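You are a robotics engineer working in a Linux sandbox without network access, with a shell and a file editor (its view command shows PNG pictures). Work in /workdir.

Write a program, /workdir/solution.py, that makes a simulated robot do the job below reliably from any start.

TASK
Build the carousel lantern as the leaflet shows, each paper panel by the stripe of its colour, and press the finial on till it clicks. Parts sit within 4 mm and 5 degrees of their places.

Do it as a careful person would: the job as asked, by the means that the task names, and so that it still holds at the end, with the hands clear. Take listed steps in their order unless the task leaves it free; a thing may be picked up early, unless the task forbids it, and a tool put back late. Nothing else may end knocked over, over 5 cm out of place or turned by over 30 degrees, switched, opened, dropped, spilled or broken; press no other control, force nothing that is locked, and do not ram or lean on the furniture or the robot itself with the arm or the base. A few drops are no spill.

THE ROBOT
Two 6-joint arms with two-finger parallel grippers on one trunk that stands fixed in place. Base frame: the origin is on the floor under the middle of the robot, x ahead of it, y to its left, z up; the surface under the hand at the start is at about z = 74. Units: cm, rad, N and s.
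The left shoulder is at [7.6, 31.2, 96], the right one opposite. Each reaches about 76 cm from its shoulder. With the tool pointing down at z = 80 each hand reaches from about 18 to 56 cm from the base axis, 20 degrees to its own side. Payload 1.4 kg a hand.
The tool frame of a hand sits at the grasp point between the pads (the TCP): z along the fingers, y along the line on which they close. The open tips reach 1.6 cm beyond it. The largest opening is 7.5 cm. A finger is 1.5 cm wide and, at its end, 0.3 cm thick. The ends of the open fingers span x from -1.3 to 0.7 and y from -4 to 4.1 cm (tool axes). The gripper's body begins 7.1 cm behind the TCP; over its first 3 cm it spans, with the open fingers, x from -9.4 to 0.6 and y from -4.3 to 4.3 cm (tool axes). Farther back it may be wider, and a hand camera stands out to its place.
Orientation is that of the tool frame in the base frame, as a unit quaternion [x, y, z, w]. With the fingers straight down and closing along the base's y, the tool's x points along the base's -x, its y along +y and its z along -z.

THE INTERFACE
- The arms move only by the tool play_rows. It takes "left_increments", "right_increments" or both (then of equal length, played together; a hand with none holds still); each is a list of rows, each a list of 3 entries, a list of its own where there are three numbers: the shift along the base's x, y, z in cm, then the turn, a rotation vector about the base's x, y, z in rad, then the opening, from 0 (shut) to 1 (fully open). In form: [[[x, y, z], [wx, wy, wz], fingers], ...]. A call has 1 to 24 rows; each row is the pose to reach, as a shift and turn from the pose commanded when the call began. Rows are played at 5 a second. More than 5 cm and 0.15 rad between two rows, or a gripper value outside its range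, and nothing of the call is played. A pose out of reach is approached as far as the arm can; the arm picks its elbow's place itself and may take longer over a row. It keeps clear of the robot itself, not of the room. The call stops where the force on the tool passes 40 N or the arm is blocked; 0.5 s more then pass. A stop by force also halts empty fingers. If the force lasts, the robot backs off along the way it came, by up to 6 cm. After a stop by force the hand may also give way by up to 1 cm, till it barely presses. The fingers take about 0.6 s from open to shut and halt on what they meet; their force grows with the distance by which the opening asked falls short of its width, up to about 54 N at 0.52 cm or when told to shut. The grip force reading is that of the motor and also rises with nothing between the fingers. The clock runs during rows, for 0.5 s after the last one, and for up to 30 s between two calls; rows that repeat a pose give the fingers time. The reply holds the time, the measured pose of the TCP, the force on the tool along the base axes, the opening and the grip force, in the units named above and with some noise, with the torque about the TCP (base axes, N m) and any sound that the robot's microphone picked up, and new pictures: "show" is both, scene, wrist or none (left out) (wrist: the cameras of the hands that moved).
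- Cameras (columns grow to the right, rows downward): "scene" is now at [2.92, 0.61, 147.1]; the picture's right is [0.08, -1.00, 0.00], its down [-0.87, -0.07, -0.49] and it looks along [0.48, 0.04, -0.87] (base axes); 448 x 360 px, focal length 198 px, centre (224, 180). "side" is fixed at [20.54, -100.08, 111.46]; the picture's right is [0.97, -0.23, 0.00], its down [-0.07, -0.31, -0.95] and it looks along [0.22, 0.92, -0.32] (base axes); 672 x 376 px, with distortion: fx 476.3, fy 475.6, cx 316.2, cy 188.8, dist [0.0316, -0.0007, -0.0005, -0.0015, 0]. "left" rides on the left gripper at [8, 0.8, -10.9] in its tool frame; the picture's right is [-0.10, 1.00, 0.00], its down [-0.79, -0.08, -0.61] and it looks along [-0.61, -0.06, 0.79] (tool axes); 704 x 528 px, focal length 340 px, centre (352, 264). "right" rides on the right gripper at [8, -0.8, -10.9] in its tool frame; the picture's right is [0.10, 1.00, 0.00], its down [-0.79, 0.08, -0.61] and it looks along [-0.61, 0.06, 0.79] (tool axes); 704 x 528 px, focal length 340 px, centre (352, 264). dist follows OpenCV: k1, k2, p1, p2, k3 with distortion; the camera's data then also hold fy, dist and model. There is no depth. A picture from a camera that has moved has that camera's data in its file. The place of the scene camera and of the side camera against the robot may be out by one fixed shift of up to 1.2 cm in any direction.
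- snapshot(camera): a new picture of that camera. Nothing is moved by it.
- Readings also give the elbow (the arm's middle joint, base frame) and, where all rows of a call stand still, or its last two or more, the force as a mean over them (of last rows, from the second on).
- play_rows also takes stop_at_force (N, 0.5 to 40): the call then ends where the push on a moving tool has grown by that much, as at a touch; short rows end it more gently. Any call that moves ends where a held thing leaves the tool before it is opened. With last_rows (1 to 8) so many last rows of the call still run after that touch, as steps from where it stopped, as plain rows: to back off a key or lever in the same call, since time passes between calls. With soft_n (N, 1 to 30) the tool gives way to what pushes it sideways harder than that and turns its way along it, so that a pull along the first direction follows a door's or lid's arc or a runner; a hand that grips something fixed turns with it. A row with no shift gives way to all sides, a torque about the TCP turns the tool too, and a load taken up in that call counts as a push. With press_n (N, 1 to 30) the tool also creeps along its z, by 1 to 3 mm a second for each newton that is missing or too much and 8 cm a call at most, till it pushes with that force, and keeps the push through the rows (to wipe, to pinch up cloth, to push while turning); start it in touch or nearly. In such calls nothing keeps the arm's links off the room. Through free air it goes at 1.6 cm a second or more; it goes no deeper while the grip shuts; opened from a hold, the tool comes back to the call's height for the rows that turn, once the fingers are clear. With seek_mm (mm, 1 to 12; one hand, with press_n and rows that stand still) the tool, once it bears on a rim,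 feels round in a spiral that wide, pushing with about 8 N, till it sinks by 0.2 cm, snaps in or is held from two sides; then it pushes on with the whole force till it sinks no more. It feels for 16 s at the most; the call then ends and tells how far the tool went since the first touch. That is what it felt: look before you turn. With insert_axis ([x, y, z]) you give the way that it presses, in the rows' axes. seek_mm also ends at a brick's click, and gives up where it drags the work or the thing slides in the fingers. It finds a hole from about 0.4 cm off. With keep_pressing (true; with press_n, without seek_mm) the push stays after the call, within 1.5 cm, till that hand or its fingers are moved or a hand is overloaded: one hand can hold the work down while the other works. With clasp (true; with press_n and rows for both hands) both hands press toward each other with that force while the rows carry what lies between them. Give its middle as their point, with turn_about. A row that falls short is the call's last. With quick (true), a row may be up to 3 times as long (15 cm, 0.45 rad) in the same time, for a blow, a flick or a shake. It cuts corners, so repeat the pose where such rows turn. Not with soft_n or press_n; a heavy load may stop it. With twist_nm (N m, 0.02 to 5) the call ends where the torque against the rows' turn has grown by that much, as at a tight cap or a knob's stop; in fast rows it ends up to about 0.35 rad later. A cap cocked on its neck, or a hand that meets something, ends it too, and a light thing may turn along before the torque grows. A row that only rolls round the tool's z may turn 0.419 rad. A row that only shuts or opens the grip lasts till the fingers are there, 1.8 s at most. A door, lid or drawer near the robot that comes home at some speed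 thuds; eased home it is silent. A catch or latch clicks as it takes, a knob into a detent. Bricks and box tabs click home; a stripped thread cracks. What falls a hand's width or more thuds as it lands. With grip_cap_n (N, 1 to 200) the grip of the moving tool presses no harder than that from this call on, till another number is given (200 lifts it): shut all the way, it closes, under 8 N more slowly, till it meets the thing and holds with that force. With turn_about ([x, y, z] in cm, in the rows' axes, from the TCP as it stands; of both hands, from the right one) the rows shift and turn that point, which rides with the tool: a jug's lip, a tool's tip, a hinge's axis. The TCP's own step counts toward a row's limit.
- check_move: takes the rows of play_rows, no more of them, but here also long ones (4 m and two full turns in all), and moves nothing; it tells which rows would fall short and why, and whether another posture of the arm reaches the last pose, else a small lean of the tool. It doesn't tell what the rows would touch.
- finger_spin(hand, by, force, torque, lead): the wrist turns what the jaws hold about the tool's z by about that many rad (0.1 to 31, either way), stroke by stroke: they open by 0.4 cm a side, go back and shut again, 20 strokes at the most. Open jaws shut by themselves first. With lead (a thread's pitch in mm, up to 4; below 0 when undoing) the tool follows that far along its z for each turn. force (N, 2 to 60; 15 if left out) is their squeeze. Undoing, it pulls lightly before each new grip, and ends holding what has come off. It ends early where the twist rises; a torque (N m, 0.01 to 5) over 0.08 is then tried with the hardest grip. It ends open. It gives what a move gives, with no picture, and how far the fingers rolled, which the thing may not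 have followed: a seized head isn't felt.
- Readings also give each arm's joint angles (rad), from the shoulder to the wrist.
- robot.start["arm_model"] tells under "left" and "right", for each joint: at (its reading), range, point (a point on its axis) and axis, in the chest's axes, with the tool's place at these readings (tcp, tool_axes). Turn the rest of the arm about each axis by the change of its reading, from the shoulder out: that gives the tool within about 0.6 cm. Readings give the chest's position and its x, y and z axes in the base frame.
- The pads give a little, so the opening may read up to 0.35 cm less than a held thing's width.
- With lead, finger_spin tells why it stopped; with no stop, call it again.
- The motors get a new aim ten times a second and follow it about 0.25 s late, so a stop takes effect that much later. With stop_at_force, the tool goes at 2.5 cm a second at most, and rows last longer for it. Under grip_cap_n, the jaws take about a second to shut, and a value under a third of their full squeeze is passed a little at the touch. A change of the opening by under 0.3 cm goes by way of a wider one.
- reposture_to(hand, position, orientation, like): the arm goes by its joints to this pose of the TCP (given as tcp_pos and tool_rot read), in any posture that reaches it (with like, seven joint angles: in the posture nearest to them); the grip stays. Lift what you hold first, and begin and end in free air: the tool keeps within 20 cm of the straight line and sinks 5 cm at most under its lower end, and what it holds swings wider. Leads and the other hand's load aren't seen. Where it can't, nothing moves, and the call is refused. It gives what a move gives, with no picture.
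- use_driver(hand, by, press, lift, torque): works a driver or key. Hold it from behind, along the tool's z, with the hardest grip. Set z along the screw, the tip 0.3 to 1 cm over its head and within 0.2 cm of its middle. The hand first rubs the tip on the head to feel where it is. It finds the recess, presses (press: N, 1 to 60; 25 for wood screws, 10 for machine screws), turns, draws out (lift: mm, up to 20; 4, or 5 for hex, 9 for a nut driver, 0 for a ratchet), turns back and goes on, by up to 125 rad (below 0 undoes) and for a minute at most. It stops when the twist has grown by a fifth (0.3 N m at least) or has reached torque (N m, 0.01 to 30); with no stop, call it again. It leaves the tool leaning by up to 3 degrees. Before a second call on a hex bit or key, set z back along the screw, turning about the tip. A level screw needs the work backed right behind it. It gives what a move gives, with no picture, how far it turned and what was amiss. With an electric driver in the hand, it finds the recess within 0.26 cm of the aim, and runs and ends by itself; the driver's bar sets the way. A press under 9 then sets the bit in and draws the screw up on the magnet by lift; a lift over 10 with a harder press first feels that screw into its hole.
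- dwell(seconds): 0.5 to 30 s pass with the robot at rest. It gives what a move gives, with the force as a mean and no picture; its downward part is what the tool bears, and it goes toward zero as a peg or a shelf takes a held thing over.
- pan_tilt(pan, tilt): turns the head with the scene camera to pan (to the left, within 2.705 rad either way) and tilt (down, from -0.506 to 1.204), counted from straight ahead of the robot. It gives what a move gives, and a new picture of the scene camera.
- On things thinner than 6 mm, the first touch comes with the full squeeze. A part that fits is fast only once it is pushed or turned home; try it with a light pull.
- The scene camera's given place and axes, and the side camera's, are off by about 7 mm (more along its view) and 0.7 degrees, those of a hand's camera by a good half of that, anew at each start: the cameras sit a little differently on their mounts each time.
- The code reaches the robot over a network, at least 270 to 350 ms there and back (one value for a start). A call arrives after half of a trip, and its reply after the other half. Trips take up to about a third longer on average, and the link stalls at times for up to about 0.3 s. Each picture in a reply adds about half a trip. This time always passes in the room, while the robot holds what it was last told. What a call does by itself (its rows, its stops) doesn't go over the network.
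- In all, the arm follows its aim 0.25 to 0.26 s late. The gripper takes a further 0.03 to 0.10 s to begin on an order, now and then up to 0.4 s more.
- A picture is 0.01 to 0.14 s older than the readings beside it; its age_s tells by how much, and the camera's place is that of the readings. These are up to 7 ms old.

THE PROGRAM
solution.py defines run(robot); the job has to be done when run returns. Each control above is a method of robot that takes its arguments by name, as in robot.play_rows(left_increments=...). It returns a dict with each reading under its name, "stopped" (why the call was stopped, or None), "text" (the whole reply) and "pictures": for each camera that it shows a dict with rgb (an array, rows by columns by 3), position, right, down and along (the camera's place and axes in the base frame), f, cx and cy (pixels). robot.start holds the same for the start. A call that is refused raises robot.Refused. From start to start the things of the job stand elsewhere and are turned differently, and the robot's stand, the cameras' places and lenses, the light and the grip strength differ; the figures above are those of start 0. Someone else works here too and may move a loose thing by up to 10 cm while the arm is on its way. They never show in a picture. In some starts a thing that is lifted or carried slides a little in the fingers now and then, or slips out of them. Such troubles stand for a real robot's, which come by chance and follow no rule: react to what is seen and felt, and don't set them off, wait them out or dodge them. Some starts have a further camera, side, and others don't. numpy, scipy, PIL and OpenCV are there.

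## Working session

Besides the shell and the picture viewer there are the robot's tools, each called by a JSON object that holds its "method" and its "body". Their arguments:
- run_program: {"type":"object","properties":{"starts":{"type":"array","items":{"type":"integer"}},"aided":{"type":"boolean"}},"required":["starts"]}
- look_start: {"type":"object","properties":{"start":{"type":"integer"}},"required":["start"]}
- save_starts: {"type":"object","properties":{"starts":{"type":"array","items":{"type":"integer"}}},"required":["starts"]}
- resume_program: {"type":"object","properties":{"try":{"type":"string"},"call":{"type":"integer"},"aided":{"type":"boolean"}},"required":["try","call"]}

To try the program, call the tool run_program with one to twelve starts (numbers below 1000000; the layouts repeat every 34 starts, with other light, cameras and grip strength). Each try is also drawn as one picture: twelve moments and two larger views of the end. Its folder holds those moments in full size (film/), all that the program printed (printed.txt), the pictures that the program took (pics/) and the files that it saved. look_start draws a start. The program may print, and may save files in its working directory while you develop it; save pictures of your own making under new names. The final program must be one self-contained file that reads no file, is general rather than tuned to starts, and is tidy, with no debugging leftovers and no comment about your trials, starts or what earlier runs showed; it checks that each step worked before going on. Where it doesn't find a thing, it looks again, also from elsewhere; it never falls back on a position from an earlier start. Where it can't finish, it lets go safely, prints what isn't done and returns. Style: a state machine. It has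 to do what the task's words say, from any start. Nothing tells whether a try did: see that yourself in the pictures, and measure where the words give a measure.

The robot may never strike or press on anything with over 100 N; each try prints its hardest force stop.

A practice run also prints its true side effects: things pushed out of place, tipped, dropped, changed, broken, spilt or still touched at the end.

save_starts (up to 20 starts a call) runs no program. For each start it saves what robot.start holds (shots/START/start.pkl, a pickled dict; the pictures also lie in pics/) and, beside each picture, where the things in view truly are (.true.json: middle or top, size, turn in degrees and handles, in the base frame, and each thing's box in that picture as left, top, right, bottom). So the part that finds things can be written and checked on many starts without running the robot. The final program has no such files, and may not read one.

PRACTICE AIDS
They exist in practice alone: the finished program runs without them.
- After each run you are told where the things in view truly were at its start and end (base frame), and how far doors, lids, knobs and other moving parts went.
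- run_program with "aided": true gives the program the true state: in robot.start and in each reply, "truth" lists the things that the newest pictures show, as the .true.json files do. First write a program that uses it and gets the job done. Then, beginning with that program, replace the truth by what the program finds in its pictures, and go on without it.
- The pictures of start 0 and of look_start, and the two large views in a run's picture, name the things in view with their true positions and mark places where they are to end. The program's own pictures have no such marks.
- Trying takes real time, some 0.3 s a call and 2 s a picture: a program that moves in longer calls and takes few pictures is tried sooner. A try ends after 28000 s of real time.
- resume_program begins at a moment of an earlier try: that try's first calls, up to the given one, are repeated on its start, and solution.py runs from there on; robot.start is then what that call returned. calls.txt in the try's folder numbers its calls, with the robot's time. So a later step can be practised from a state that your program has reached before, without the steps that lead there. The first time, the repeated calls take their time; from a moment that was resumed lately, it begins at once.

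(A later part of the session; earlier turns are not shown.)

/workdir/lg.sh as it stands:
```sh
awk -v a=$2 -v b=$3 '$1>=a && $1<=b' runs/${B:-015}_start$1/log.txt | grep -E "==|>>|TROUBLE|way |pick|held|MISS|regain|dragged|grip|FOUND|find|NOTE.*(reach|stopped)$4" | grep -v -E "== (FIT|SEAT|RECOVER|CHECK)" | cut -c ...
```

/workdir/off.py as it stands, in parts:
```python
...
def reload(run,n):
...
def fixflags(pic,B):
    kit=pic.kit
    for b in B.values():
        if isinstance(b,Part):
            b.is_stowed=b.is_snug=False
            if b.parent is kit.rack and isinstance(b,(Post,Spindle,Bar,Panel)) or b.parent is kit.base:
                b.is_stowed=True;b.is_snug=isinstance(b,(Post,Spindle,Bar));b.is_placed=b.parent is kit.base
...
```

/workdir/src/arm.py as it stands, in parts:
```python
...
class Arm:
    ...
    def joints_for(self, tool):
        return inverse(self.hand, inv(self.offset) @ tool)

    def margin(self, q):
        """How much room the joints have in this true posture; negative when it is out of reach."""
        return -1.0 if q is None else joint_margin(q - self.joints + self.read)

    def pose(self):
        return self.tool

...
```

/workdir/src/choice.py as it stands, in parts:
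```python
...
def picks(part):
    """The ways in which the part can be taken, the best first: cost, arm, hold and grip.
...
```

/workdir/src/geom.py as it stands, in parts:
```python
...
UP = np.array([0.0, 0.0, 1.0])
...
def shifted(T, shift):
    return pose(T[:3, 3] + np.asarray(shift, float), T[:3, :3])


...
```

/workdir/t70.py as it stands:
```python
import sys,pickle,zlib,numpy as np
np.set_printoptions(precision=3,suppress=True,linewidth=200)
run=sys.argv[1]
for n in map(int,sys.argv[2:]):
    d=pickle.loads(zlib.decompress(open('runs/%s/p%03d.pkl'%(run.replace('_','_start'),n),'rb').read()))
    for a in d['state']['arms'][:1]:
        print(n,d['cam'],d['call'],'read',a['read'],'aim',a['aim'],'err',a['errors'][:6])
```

```bash
cd /workdir; grep -n -E "TROUBLE|NOTE" runs/017_start59/log.txt | cut -c1-200; B=017 ./lg.sh 59 880 1100
```

```text
1179: 996 TROUBLE Trouble('the yellow panel cannot be moved on')
1185:1001 NOTE call 601 play_rows ['stopped in row 11 (left hand): the held thing left the tool; the commanded pose is now the measured one'] stopped in row 11 (left hand): the held thing left the too
1186:1001 TROUBLE Trouble('the left arm was stopped on its way')
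1188:1001 TROUBLE Trouble('the yellow panel has slipped out of the fingers')
1247:1010 TROUBLE Trouble('no hand can bring the yellow panel to its place')
1285:1022 TROUBLE Trouble('no hand can bring the yellow panel to its place')
1323:1032 TROUBLE Trouble('no hand can bring the yellow panel to its place')
1361:1040 TROUBLE Trouble('no hand can bring the yellow panel to its place')
1398:1084 TROUBLE Changed('the top frame has slid in the fingers')
1514:1162 NOTE call 694 play_rows ['heard: snap'] None
 882 >> SEAT red panel mm[-0.6 -2.8 85.3] deg[-0.8 -0.3 0.7] 0.32 8.62 [ 5.7 -5.3  1.9]
 886 >> SEAT red panel mm[-0.5 0.2 53.4] deg[0.0 -0.0 -0.0] 0.05 5.34 [ 0.8 -1.   3. ]
 890 >> SEAT red panel mm[0.1 -1.2 19.9] deg[-0.2 -0.2 0.5] 0.14 2.01 [0.8 0.  2.7]
 894 >> SEAT red panel mm[-0.2 0.8 -0.1] deg[-0.1 -0.1 0.0] 0.09 -0.01 [0.4 0.2 3.6]
 894 == RELEASE red panel cpu 128.29
 900 >> CHECK red panel True mm[-0.9 0.5 0.1] deg[-0.1 0.2 0.3]
 900 == CHOOSE red panel cpu 128.68
 900 pick blue panel 1.88 left
 900 == TAKE blue panel cpu 129.00
 922 grip blue panel 0.30 49.70
 926 held mm[0.6 -0.1 0.0] deg[0.3 0.2 0.4]
 926 == BRING blue panel cpu 130.30
 926 way 0.00 0.00 1 slack 0.00
 953 >> FIT plain blue panel mm[0.9 0.2 -6.2] deg[-0.8 1.2 0.2] [ 0.1 12.5]
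 958 >> SEAT blue panel mm[0.1 -1.3 88.5] deg[-0.4 0.4 -0.4] 0.14 8.90 [ 4.5 -7.4  1.8]
 962 >> SEAT blue panel mm[-0.7 -0.7 54.7] deg[-0.1 0.4 0.2] 0.11 5.48 [-1.3  1.2  1.2]
 966 >> SEAT blue panel mm[-0.1 -1.2 23.5] deg[-0.3 0.1 -0.3] 0.13 2.39 [0.1 0.1 2.8]
 970 >> SEAT blue panel mm[0.3 0.7 -0.2] deg[0.1 0.1 0.4] 0.10 -0.01 [-0.2 -0.9  3.6]
 970 == RELEASE blue panel cpu 135.58
 976 >> CHECK blue panel True mm[1.4 0.4 0.3] deg[0.1 -0.4 0.1]
 976 == CHOOSE blue panel cpu 135.96
 976 pick yellow panel 18.94 left
 976 == TAKE yellow panel cpu 136.72
 996 grip yellow panel 0.29 49.70
 996 TROUBLE Trouble('the yellow panel cannot be moved on')
 996 == BRING yellow panel cpu 137.43
 996 way inf 9.20 5 slack 1.00
 996 == PASS_ON yellow panel cpu 137.68
1001 NOTE call 601 play_rows ['stopped in row 11 (left hand): the held thing left the tool; the commanded pose is now the measured one'] stopped in row 11 (left hand): th
1001 TROUBLE Trouble('the left arm was stopped on its way')
1001 TROUBLE Trouble('the yellow panel has slipped out of the fingers')
1003 == CHOOSE yellow panel cpu 138.06
1003 == FIND yellow panel cpu 138.06
1003 find yellow panel [56.7 15.4 85.9]
1010     MISS rack 0.50 chi 28 len 590 sh 0.17 far 1.5 
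1010     FOUND yellow panel 0.80 -0.09 True mm[650.1 104.4 741.8] deg[-123.5 8.2 123.3]
1010 == CHOOSE yellow panel cpu 139.43
1010 pick yellow panel inf []
1010 == MAKE_WAY yellow panel cpu 139.48
1010 TROUBLE Trouble('no hand can bring the yellow panel to its place')
1010 == CHOOSE yellow panel cpu 142.88
1010 == FIND yellow panel cpu 142.88
1010 find yellow panel [58.7 11.3 74.2]
1022     MISS rack 0.40 chi 88 len 686 sh 0.15 far 1.4 
1022 == CHOOSE yellow panel cpu 148.25
1022 pick yellow panel inf []
1022 == MAKE_WAY yellow panel cpu 148.35
1022 TROUBLE Trouble('no hand can bring the yellow panel to its place')
1022 == CHOOSE yellow panel cpu 152.50
1022 == FIND yellow panel cpu 152.50
1022 find yellow panel [58.  11.6 75.3]
1032 == CHOOSE yellow panel cpu 154.25
1032 pick yellow panel inf []
1032 == MAKE_WAY yellow panel cpu 154.34
1032 TROUBLE Trouble('no hand can bring the yellow panel to its place')
1032 == CHOOSE yellow panel cpu 158.18
1032 == FIND yellow panel cpu 158.18
1032 find yellow panel [58.  11.7 75.3]
1040 == CHOOSE yellow panel cpu 159.54
1040 pick yellow panel inf []
1040 == MAKE_WAY yellow panel cpu 159.63
1040 TROUBLE Trouble('no hand can bring the yellow panel to its place')
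1040 == GIVE_UP yellow panel cpu 162.87
1040 == CHOOSE None cpu 162.87
1040 pick top frame 0.55 right
1040 == TAKE top frame cpu 163.08
1065 grip top frame 1.73 49.30
1068 held mm[0.9 -0.1 -0.0] deg[-0.1 0.4 -0.1]
1068 == BRING top frame cpu 163.96
1068 way 0.00 0.00 1 slack 0.00
1084 TROUBLE Changed('the top frame has slid in the fingers')
1087 == BRING top frame cpu 165.93
1087 way 0.00 0.00 1 slack 0.00
```

```bash
cd /workdir; sed -n 1155,1200p runs/017_start59/log.txt | cut -c1-200; python t70.py 017_59 $(sed -n 1155,1190p runs/017_start59/log.txt | awk '$2=="PIC"{print $3}')
```

```text
 976     see base 0.83 chi 6 len 1189 sh 0.42 far 1.7 mm[-1.1 -0.8 0.8] deg[-0.1 -0.1 -0.0]
 976     see blue panel 0.68 chi 1 len 265 sh 0.28 far 1.3 mm[0.8 -0.1 -1.5] deg[-0.3 -0.2 -0.3]
 976   PIC 252 right call 587
 976     see base 0.89 chi 6 len 1181 sh 0.43 far 0.3 mm[-0.1 0.1 -0.0] deg[0.0 0.0 0.0]
 976     see blue panel 0.91 chi 2 len 228 sh 0.38 far 1.1 mm[0.1 -0.3 1.3] deg[0.4 -0.2 0.1]
 976 >> CHECK blue panel True mm[1.4 0.4 0.3] deg[0.1 -0.4 0.1]
 976 == CHOOSE blue panel cpu 135.96
 976 pick yellow panel 18.94 left
 976 == TAKE yellow panel cpu 136.72
 980   path left 3 gap 1.86 from 2.04
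 984   PIC 253 left call 591
 984     see rack 0.90 chi 1 len 885 sh 0.38 far 1.2 mm[0.2 -1.0 -0.5] deg[-0.0 -0.0 -0.1]
 987   PIC 254 left call 593
 987     see rack 0.88 chi 2 len 2161 sh 0.77 far 2.0 mm[-1.0 0.8 0.7] deg[0.2 0.1 0.1]
 987     see yellow panel 0.87 chi 2 len 246 sh 0.72 far 2.0 mm[-1.7 0.1 0.0] deg[-0.0 2.2 0.0]
 990   PIC 255 left call 595
 990     see rack 0.84 chi 1 len 2208 sh 0.72 far 0.8 mm[0.3 -0.0 0.3] deg[0.0 -0.1 -0.0]
 990     see yellow panel 0.74 chi 11 len 345 sh 0.75 far 1.2 mm[0.4 -0.2 0.2] deg[0.0 -0.2 0.1]
 993     nudge [-0.  16.4  0.   4.2 -0.   4.2] [-0.8 25.1  0.8  5.8  0.6  4.5] [16.  31.  27.  12.1 22.  12.4]
 994     nudge [ -0.  -10.3  -0.   -0.   -0.    1.5] [ 0.5 -9.7  1.3 -3.8 -0.2  0.2] [16.  37.4 27.  11.  22.  12.1]
 994 set mm[0.0 0.4 -0.4] deg[0.2 0.1 0.1]
 996 grip yellow panel 0.29 49.70
 996   PIC 256 left call 599
 996     see yellow panel 0.82 chi 0 len 224 sh 0.53 far 0.5 mm[-1.6 -0.1 -0.0] deg[-0.0 0.6 0.2]
 996 TROUBLE Trouble('the yellow panel cannot be moved on')
 996 == RECOVER yellow panel cpu 137.43
 996 == BRING yellow panel cpu 137.43
 996 way inf 9.20 5 slack 1.00
 996 == PASS_ON yellow panel cpu 137.68
 996   path left 3 gap 2.42 from -0.15
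1001 NOTE call 601 play_rows ['stopped in row 11 (left hand): the held thing left the tool; the commanded pose is now the measured one'] stopped in row 11 (left hand): the held thing left the tool; th
1001 TROUBLE Trouble('the left arm was stopped on its way')
1001 == RECOVER yellow panel cpu 138.05
1001 TROUBLE Trouble('the yellow panel has slipped out of the fingers')
1001 == RECOVER yellow panel cpu 138.05
1003 == CHOOSE yellow panel cpu 138.06
1003 == FIND yellow panel cpu 138.06
1003 find yellow panel [56.7 15.4 85.9]
1005   path left 2 gap 3.04 from 1.82
1010   PIC 257 left call 608
1010     see base 0.93 chi 1 len 1124 sh 0.79 far 1.2 mm[-0.0 0.5 0.9] deg[-0.0 -0.1 0.0]
1010     MISS rack 0.50 chi 28 len 590 sh 0.17 far 1.5 
1010     guess rack [(0.47, 53.0, 21.0), (0.41, 48.0, 21.0), (0.4, 54.0, 23.0), (0.36, 41.0, 20.0)]
1010     see tray 0.89 chi 1 len 348 sh 0.20 far 0.6 mm[0.3 0.1 0.1] deg[-0.0 -0.0 0.0]
1010     guess yellow panel [(0.99, 65.0, 10.0), (0.49, 64.0, 1.0), (0.49, 69.0, 16.0), (0.43, 67.0, 5.0)]
1010       try [65.  10.2 74.2] 90.00 0.80 0.18
252 right 587 read [-0.873  0.419  1.625  0.619  0.589  0.748] aim [-0.88   0.398  1.639  0.627  0.613  0.754] err [-0.016  0.007 -0.005 -0.043  0.018  0.057]
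253 left 591 read [-0.46   0.706  1.153  1.185  0.354 -0.619] aim [-0.46   0.724  1.142  1.189  0.348 -0.633] err [-0.016  0.007 -0.005 -0.043  0.018  0.057]
254 left 593 read [-0.243  0.87   0.912  1.474  0.228 -1.377] aim [-0.239  0.89   0.901  1.475  0.22  -1.387] err [-0.016  0.007 -0.005 -0.043  0.018  0.057]
255 left 595 read [-0.217  0.912  0.964  1.392  0.233 -1.399] aim [-0.212  0.903  0.987  1.376  0.25  -1.412] err [-0.016  0.007 -0.005 -0.043  0.018  0.056]
256 left 599 read [-0.218  0.932  0.955  1.402  0.232 -1.395] aim [-0.218  0.927  0.961  1.397  0.236 -1.394] err [-0.015  0.007 -0.005 -0.043  0.018  0.056]
```

```bash
cd /workdir; for s in 58; do B=017 ./lg.sh $s 100 2400 | grep -v -E ">> SEAT|== (BRING|RELEASE)|grip |held " ; done | cut -c1-140
```

```text
 166 find tea light 2 [ 47.4 -55.   75.7]
 177     FOUND finial 0.84 -0.26 False mm[371.1 -388.2 748.4] deg[0.4 -0.0 2.6]
 177 find tea light 2 [49.  13.8 75.7]
 198 find tea light 2 [62.  24.  76.5]
 211     FOUND tea light 2 0.99 -0.23 False mm[687.5 204.4 740.0] deg[0.0 0.0 1.9]
 224     FOUND tea light 2 0.92 -0.16 True mm[687.9 199.8 740.0] deg[0.0 0.0 0.7]
 224 == CHOOSE tea light 1 cpu 79.26
 224 == FIND tea light 1 cpu 79.26
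 224 find finial [ 37.1 -38.8  76.5]
 229     FOUND finial 0.71 -0.00 True mm[371.1 -388.5 748.7] deg[0.2 -0.3 -0.3]
 229 == CHOOSE tea light 1 cpu 81.44
 229 pick tea light 1 3.89 left
 229 == TAKE tea light 1 cpu 82.34
 254 way 0.90 0.90 1 slack 0.00
 279 TROUBLE Changed('the tea light 1 has slid in the fingers')
 279 way 0.77 0.77 1 slack 0.00
 314 >> FIT plain tea light 1 mm[2.7 1.6 1.6] deg[0.1 -2.2 0.3] [0.3 0.8]
 347 >> FIT stir tea light 1 mm[4.1 1.5 0.4] deg[0.7 -0.5 -1.0] [0.4 0.6]
 372 >> FIT plain tea light 1 mm[1.8 -0.4 3.5] deg[0.1 -0.5 1.0] [0.2 0.9]
 410 >> FIT stir tea light 1 mm[1.1 2.6 0.5] deg[0.1 -0.8 -1.3] [0.3 0.7]
 440 >> FIT plain tea light 1 mm[-0.6 1.1 -1.3] deg[-0.9 2.3 0.2] [0.1 0.5]
 469 >> FIT stir tea light 1 mm[-0.5 0.8 -3.2] deg[0.0 -1.3 -0.3] [0.1 0.3]
 481 >> CHECK tea light 1 True mm[-0.7 0.1 0.4] deg[0.2 -0.1 -0.0]
 481 == CHOOSE tea light 1 cpu 161.14
 481 pick tea light 2 inf []
 481 == MAKE_WAY tea light 2 cpu 161.38
 516 dragged rack mm[18.9 -4.9 -0.0] deg[0.0 0.0 1.1] [ 8.9 -4.2 -2.7]
 520 dragged rack mm[7.8 0.8 0.0] deg[0.0 0.0 -1.4] [ 8.4 -5.4 -1.2]
 524 dragged rack mm[16.8 10.0 0.0] deg[0.0 0.0 -10.3] [ 8.5 -3.6 -3. ]
 530 == CHOOSE tea light 2 cpu 171.76
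 530 == FIND tea light 2 cpu 171.76
 530 find rack [46.3 16.6 74.7]
 541 == CHOOSE tea light 2 cpu 173.96
 541 pick tea light 2 5.42 left
 541 == TAKE tea light 2 cpu 174.39
 570 way 2.07 2.07 1 slack 0.00
 627 >> FIT plain tea light 2 mm[-0.3 0.1 -2.2] deg[-0.4 -0.9 0.1] [0.  0.4]
 659 >> FIT stir tea light 2 mm[0.5 0.2 -4.1] deg[-1.2 -0.1 -1.5] [0.  0.2]
 668 >> CHECK tea light 2 True mm[0.4 0.1 0.3] deg[-0.2 -0.4 0.0]
 668 == CHOOSE tea light 2 cpu 214.25
 668 pick spindle 0.55 right
 668 == TAKE spindle cpu 214.46
 695 way 0.00 0.00 1 slack 0.00
 728 >> FIT stir spindle mm[-0.1 0.0 -10.6] deg[1.0 1.0 0.1] [0.  0.9]
 737 >> CHECK spindle True mm[0.1 -0.1 0.5] deg[-0.2 -0.1 0.0]
 737 == DRAW_NEAR spindle cpu 222.10
 765 dragged base mm[30.7 7.9 0.0] deg[-0.0 0.0 -0.5] [10.7  0.  -2.3]
 771 == CHOOSE spindle cpu 226.12
 771 == FIND carousel cpu 226.12
 771 find base [ 49.6 -16.9  74.5]
 778 == CHOOSE carousel cpu 227.11
 778 pick carousel 0.00 right
 778 == TAKE carousel cpu 227.31
 798 way 0.00 0.00 1 slack 0.00
 826 >> FIT plain carousel mm[1.8 0.5 -7.5] deg[-0.6 0.9 -0.3] [0.2 0.7]
 835 >> CHECK carousel True mm[1.0 -0.2 0.9] deg[0.1 0.1 -0.0]
 835 == CHOOSE carousel cpu 235.79
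 835 pick post 1 15.85 left
 835 == TAKE post 1 cpu 236.77
 864 way inf 11.50 5 slack 1.00
 864 == PASS_ON post 1 cpu 238.44
 913 way 0.00 0.00 1 slack 0.00
 943 >> FIT stir post 1 mm[0.0 0.5 -11.5] deg[-0.1 -1.5 -0.1] [0.  0.8]
 952 >> CHECK post 1 True mm[-0.1 0.2 -0.1] deg[0.1 0.0 -0.0]
 952 == CHOOSE post 1 cpu 246.71
 952 pick post 2 2.28 right
 952 == TAKE post 2 cpu 246.96
 984 way 0.02 0.02 1 slack 0.00
1012 >> FIT stir post 2 mm[0.3 0.3 -9.9] deg[-0.8 -0.7 -0.2] [0. 1.]
1022 >> CHECK post 2 True mm[-0.0 0.4 0.3] deg[-0.1 0.2 0.2]
1022 == CHOOSE post 2 cpu 252.65
1022 pick post 3 2.81 right
1022 == TAKE post 3 cpu 252.91
1053 way 0.00 0.00 1 slack 0.00
1098 >> FIT stir post 3 mm[0.8 0.4 -13.9] deg[1.8 1.2 0.8] [0.1 0.6]
1108 >> CHECK post 3 True mm[0.3 0.1 0.4] deg[0.0 -0.1 0.6]
1108 == CHOOSE post 3 cpu 262.21
1108 pick post 4 1.78 left
1108 == TAKE post 4 cpu 262.63
1128 way 0.00 0.00 1 slack 0.00
1161 >> FIT stir post 4 mm[-0.8 0.2 -11.9] deg[0.4 0.9 0.2] [0.1 0.8]
1170 >> CHECK post 4 True mm[-0.1 0.3 0.4] deg[0.1 -0.1 -0.4]
1170 == CHOOSE post 4 cpu 267.04
1170 pick green panel 7.50 right
1170 == TAKE green panel cpu 267.29
1203 way 6.26 6.26 1 slack 0.00
1256 >> FIT plain green panel mm[1.5 0.2 -7.8] deg[-0.2 1.3 0.1] [ 0.2 12.2]
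1278 >> CHECK green panel True mm[2.0 -0.1 0.2] deg[-0.0 -0.5 -0.1]
1278 == CHOOSE green panel cpu 282.55
1278 pick red panel 3.53 right
1278 == TAKE red panel cpu 282.72
1309 way 1.77 1.77 1 slack 0.00
1349 >> FIT plain red panel mm[0.4 0.8 -10.0] deg[-0.3 2.2 -0.3] [ 0.1 12. ]
1372 >> CHECK red panel True mm[0.1 0.7 -0.0] deg[-0.0 0.1 0.0]
1372 == CHOOSE red panel cpu 294.82
1372 pick blue panel 10.01 right
1372 == TAKE blue panel cpu 295.47
1384     MISS rack 0.20 chi 1 len 1079 sh 0.30 far 1.4 
1388     MISS rack 0.13 chi 1 len 1166 sh 0.28 far 0.8 
1392     MISS rack 0.06 chi 1 len 998 sh 0.22 far 1.0 
1392     MISS blue panel 0.37 chi 5 len 464 sh 0.59 far 3.6 
1407 way 8.63 7.63 5 slack 0.05
1407 == PASS_ON blue panel cpu 298.07
1434     MISS blue panel 0.46 chi 25 len 471 sh 0.65 far 1.5 
1434     regain blue panel 0.72 213.69 0.36 56
1453 way 4.00 8.43 5 slack 1.00
1453 == PASS_ON blue panel cpu 303.95
1500 way 0.22 0.22 1 slack 0.00
1511     MISS blue panel 0.26 chi 2 len 179 sh 0.44 far 1.2 
1511     regain blue panel 0.74 217.81 0.48 28
1527     MISS blue panel 0.39 chi 2 len 228 sh 0.48 far 0.7 
1527     regain blue panel 0.78 167.78 0.70 58
1551 >> FIT plain blue panel mm[-4.6 -0.7 -1.3] deg[-2.1 1.2 -0.3] [ 0.5 13.1]
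1565     MISS blue panel 0.61 chi 35 len 218 sh 0.51 far 1.6 
1565     regain blue panel 0.78 197.35 0.64 58
1580     MISS blue panel 0.38 chi 7 len 102 sh 0.43 far 0.4 
1580     regain blue panel 0.75 177.30 0.30 52
1596     MISS blue panel 0.49 chi 71 len 167 sh 0.40 far 1.7 
1596     regain blue panel 0.69 211.05 0.46 52
1596 >> FIT rock blue panel mm[-0.2 -3.6 -11.1] deg[7.4 -6.5 -0.7] [ 0.4 12.7]
1622 >> FIT plain blue panel mm[-4.4 1.0 -0.7] deg[0.1 -0.2 0.1] [ 0.5 12.9]
1647 >> FIT stir blue panel mm[-1.7 4.0 -2.2] deg[0.1 -0.0 -0.5] [ 0.5 12.8]
1663 >> FIT plain blue panel mm[-3.6 4.9 -1.7] deg[0.2 -0.0 -0.4] [ 0.6 12.9]
1676 >> FIT rock blue panel mm[-4.1 5.5 -2.1] deg[-0.1 -0.0 -0.1] [ 0.7 12.8]
1676 TROUBLE Trouble('the blue panel does not go into its place')
1691 way 0.00 4.00 1 slack 0.00
1694     MISS blue panel 0.40 chi 0 len 122 sh 0.44 far 0.4 
1694     regain blue panel 0.77 228.54 0.69 49
1719 >> FIT plain blue panel mm[-6.9 2.9 -0.8] deg[0.1 0.2 -0.6] [ 0.8 12.9]
1750 >> FIT rock blue panel mm[-7.0 13.5 -1.0] deg[1.3 0.2 -0.1] [ 1.5 13.1]
1772 >> FIT plain blue panel mm[-3.9 -0.4 -0.7] deg[-0.0 0.8 0.8] [ 0.5 12.9]
1794 >> FIT stir blue panel mm[-2.6 11.7 -1.7] deg[0.4 -1.2 -0.8] [ 1.2 12.9]
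1821 >> FIT plain blue panel mm[-4.8 3.8 -1.4] deg[0.1 0.0 -0.3] [ 0.6 12.9]
1836 TROUBLE Changed('the base has moved')
1849 way 0.02 4.02 1 slack 0.00
1885 >> FIT plain blue panel mm[-2.3 1.4 -6.6] deg[-1.1 -0.7 0.1] [ 0.3 12.5]
1908 >> CHECK blue panel True mm[1.4 -0.2 -0.5] deg[-0.0 0.1 0.3]
1908 == CHOOSE blue panel cpu 395.06
1908 pick yellow panel 15.70 right
1908 == TAKE yellow panel cpu 395.59
1919     MISS rack 0.18 chi 1 len 676 sh 0.16 far 1.9 
1924     MISS rack 0.13 chi 0 len 686 sh 0.14 far 0.1 
1940 way 13.19 25.19 1 slack 1.00
1983 >> FIT plain yellow panel mm[0.5 6.0 -0.1] deg[-0.1 -0.5 -0.8] [ 0.6 13. ]
1998     MISS yellow panel 0.38 chi 27 len 918 sh 0.60 far 1.9 
1998     regain yellow panel 0.51 601.97 0.28 70
2012     MISS yellow panel 0.36 chi 2 len 926 sh 0.61 far 1.7 
2012     regain yellow panel 0.47 538.79 0.27 70
2026     MISS yellow panel 0.39 chi 2 len 904 sh 0.60 far 1.6 
2026     regain yellow panel 0.43 493.45 0.30 41
2044     MISS yellow panel 0.36 chi 1 len 874 sh 0.52 far 1.4 
2044     regain yellow panel 0.56 617.61 0.26 39
2044 >> FIT rock yellow panel mm[5.6 -16.8 -5.1] deg[1.9 1.0 -1.7] [ 1.8 12.7]
2072 >> FIT plain yellow panel mm[-4.4 1.2 -3.9] deg[-1.5 -1.8 -0.1] [ 0.5 12.8]
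2104 >> FIT stir yellow panel mm[2.7 -1.2 -15.9] deg[-2.3 -1.9 0.0] [ 0.3 11.7]
2133 >> CHECK yellow panel True mm[-0.8 -0.3 0.1] deg[0.3 0.1 -1.0]
2133 == CHOOSE yellow panel cpu 444.16
2133 == FIND top frame cpu 444.16
2133 find top frame [ 45.4 -62.6  76.3]
2139 == CHOOSE top frame cpu 445.32
2139 pick top frame 1.21 right
2139 == TAKE top frame cpu 445.44
2158 way 0.00 0.00 1 slack 0.00
2186 >> FIT plain top frame mm[-1.4 -1.0 -10.5] deg[1.5 0.9 -0.8] [0.3 0.5]
2196 >> CHECK top frame True mm[-0.4 -0.3 0.0] deg[0.1 0.1 0.1]
2196 == CHOOSE top frame cpu 450.87
2196 pick finial 1.00 right
2196 == TAKE finial cpu 451.63
2215 way 0.00 0.00 1 slack 0.00
2245 >> FIT plain finial mm[0.3 0.3 -8.0] deg[-1.2 1.4 1.9] [0.  0.2]
2249 == CLICK finial cpu 461.74
2256 >> CHECK finial True mm[0.6 -0.4 -0.2] deg[-0.1 0.1 -0.0]
2256 == CHOOSE finial cpu 462.26
2256 == TIDY finial cpu 462.26
2256 find rack [46.3 16.7 74.7]
2263 == INSPECT None cpu 463.54
2291 >> END green panel mm[2.2 -0.1 0.2] deg[-0.0 -0.6 -0.1]
2291 >> END red panel mm[0.2 0.6 -0.1] deg[-0.1 0.1 -0.0]
2291 >> END blue panel mm[1.5 -0.2 -0.6] deg[-0.0 0.1 0.3]
2291 >> END yellow panel mm[-1.2 0.6 -0.0] deg[0.2 0.0 -0.4]
2291 >> END top frame mm[0.5 -0.2 0.5] deg[0.0 -0.0 0.1]
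2291 >> END finial mm[-0.1 -0.1 0.2] deg[0.1 -0.0 -0.0]
2291 == PARK None cpu 470.16
```

```bash
cd /workdir; export OMP_NUM_THREADS=1 OPENBLAS_NUM_THREADS=1; cat > t75.py <<'E'
exec(open('/workdir/off.py').read())
pic,B=reload('017_59',256);fixflags(pic,B)
arm=B['left'];part=B['yellow panel']
print(arm.read,arm.joints,arm.margin(arm.joints))
for h in np.arange(0,4.1,.5):
    q=arm.joints_for(shifted(arm.tool,h*UP));print(h,q,arm.margin(q))
pic,B=reload('017_59',253);fixflags(pic,B)
arm=B['left'];part=B['yellow panel']
print(part.pose())
for c,a,hold,g in picks(part)[:40]:
    T=part.pose()@hold
    print(round(c,2),a.hand,a.joints_for(T),a.margin(a.joints_for(shifted(T,3.6*UP))))
E
python t75.py
```

```text
[-0.218  0.932  0.955  1.402  0.232 -1.395] [-0.235  0.945  0.956  1.356  0.247 -1.34 ] 0.13260171846933022
0.0 [-0.235  0.945  0.956  1.356  0.247 -1.34 ] 0.132601718469312
0.5 [-0.235  0.943  0.94   1.374  0.247 -1.34 ] 0.11433512862193074
1.0 [-0.234  0.942  0.923  1.393  0.247 -1.34 ] 0.0956584867292547
1.5 [-0.234  0.941  0.905  1.412  0.247 -1.34 ] 0.07653995013043713
2.0 [-0.234  0.941  0.885  1.432  0.247 -1.34 ] 0.05694169852799402
2.5 [-0.234  0.941  0.865  1.452  0.247 -1.34 ] 0.03681841807774533
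3.0 [-0.234  0.942  0.843  1.472  0.247 -1.34 ] 0.016115242730938784
3.5 [-0.234  0.944  0.82   1.494  0.247 -1.34 ] -0.005235106031376224
4.0 [-0.234  0.947  0.795  1.516  0.247 -1.34 ] -0.02731640005741176
[[ 1.     0.012  0.    50.459]
 [-0.012  1.    -0.    33.536]
 [-0.     0.     1.    74.8  ]
 [ 0.     0.     0.     1.   ]]
1.8 left [0.044 0.78  1.161 1.202 0.263 1.513] 0.1522765485849964
2.07 left [-0.047  0.787  1.172  1.2    0.    -1.536] 0.15668333585393035
2.11 left [0.092 0.784 1.154 1.192 0.263 1.463] 0.16202147585550963
2.4 left [-0.142  0.828  1.169  1.196  0.258 -1.436] 0.16609626941624778
2.43 left [-0.094  0.812  1.196  1.172  0.26  -1.486] 0.19110462193213773
2.53 left [0.142 0.793 1.138 1.186 0.262 1.412] 0.16751494453287985
2.54 left [0.041 0.779 1.191 1.158 0.524 1.51 ] 0.1995825484148932
2.56 left [0.146 0.812 1.127 1.219 0.003 1.414] 0.13535206074595307
2.6 left [ 0.002  0.785  1.174  1.199  0.001 -1.584] 0.15756805766867088
2.63 left [-0.043  0.802  1.214  1.151  0.262 -1.538] 0.2129363134680744
2.71 left [-0.009  0.786  1.179  1.193  0.524  1.568] 0.16472664198490494
2.72 left [-0.004  0.781  1.159  1.216  0.263  1.563] 0.13836868160005156
2.73 left [-0.095  0.793  1.161  1.205 -0.001 -1.488] 0.15173135504275925
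2.83 left [0.098 0.798 1.151 1.209 0.003 1.461] 0.147115528909884
2.97 left [-0.126  0.861  1.223  1.14   0.519 -1.439] 0.232589219045219
2.98 left [ 0.008  0.784  1.154  1.225 -0.261 -1.591] 0.12895087092770274
3.04 left [ 0.056  0.793  1.138  1.245 -0.259 -1.64 ] 0.10860362161907822
3.1 left [-0.043  0.78   1.161  1.209 -0.261 -1.538] 0.14578720079011886
3.17 left [-0.058  0.798  1.158  1.229  0.523  1.624] 0.12732880616825315
3.24 left [0.048 0.789 1.167 1.202 0.002 1.511] 0.15465163713600094
3.25 left [ 0.052  0.79   1.166  1.203  0.002 -1.635] 0.15417963308180194
3.28 left [-0.176  0.885  1.18   1.187  0.514 -1.382] 0.1850611922358032
3.53 left [-0.145  0.804  1.14   1.214 -0.002 -1.438] 0.14198822423894142
3.54 left [0.192 0.831 1.092 1.234 0.004 1.367] 0.11858745560916417
3.69 left [-0.189  0.848  1.133  1.224  0.255 -1.387] 0.13665146525001481
3.83 left [-0.054  0.788  1.147  1.235  0.262  1.615] 0.11943697837581424
3.87 left [ 0.143  0.837  1.152  1.21  -0.255  1.411] 0.151685017908761
3.94 left [-0.053  0.816  1.2    1.184  0.785  1.63 ] 0.18013567936124075
4.06 left [-0.222  0.913  1.129  1.235  0.508 -1.329] 0.13516605053837671
4.22 left [ 0.192  0.861  1.109  1.242 -0.252  1.361] 0.11813509459292404
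4.41 left [ 0.104  0.808  1.113  1.268 -0.257 -1.69 ] 0.0838726112990178
4.8 left [0.24  0.858 1.045 1.255 0.005 1.319] 0.09471593568195025
4.94 left [ 0.059  0.806  1.144  1.249 -0.52  -1.652] 0.10686728953582114
5.37 left [-0.238  0.875  1.085  1.258  0.252 -1.337] 0.10035308563350198
6.09 left [ 0.223  0.93   1.099  1.262 -0.503  1.303] 0.10784888068142418
```

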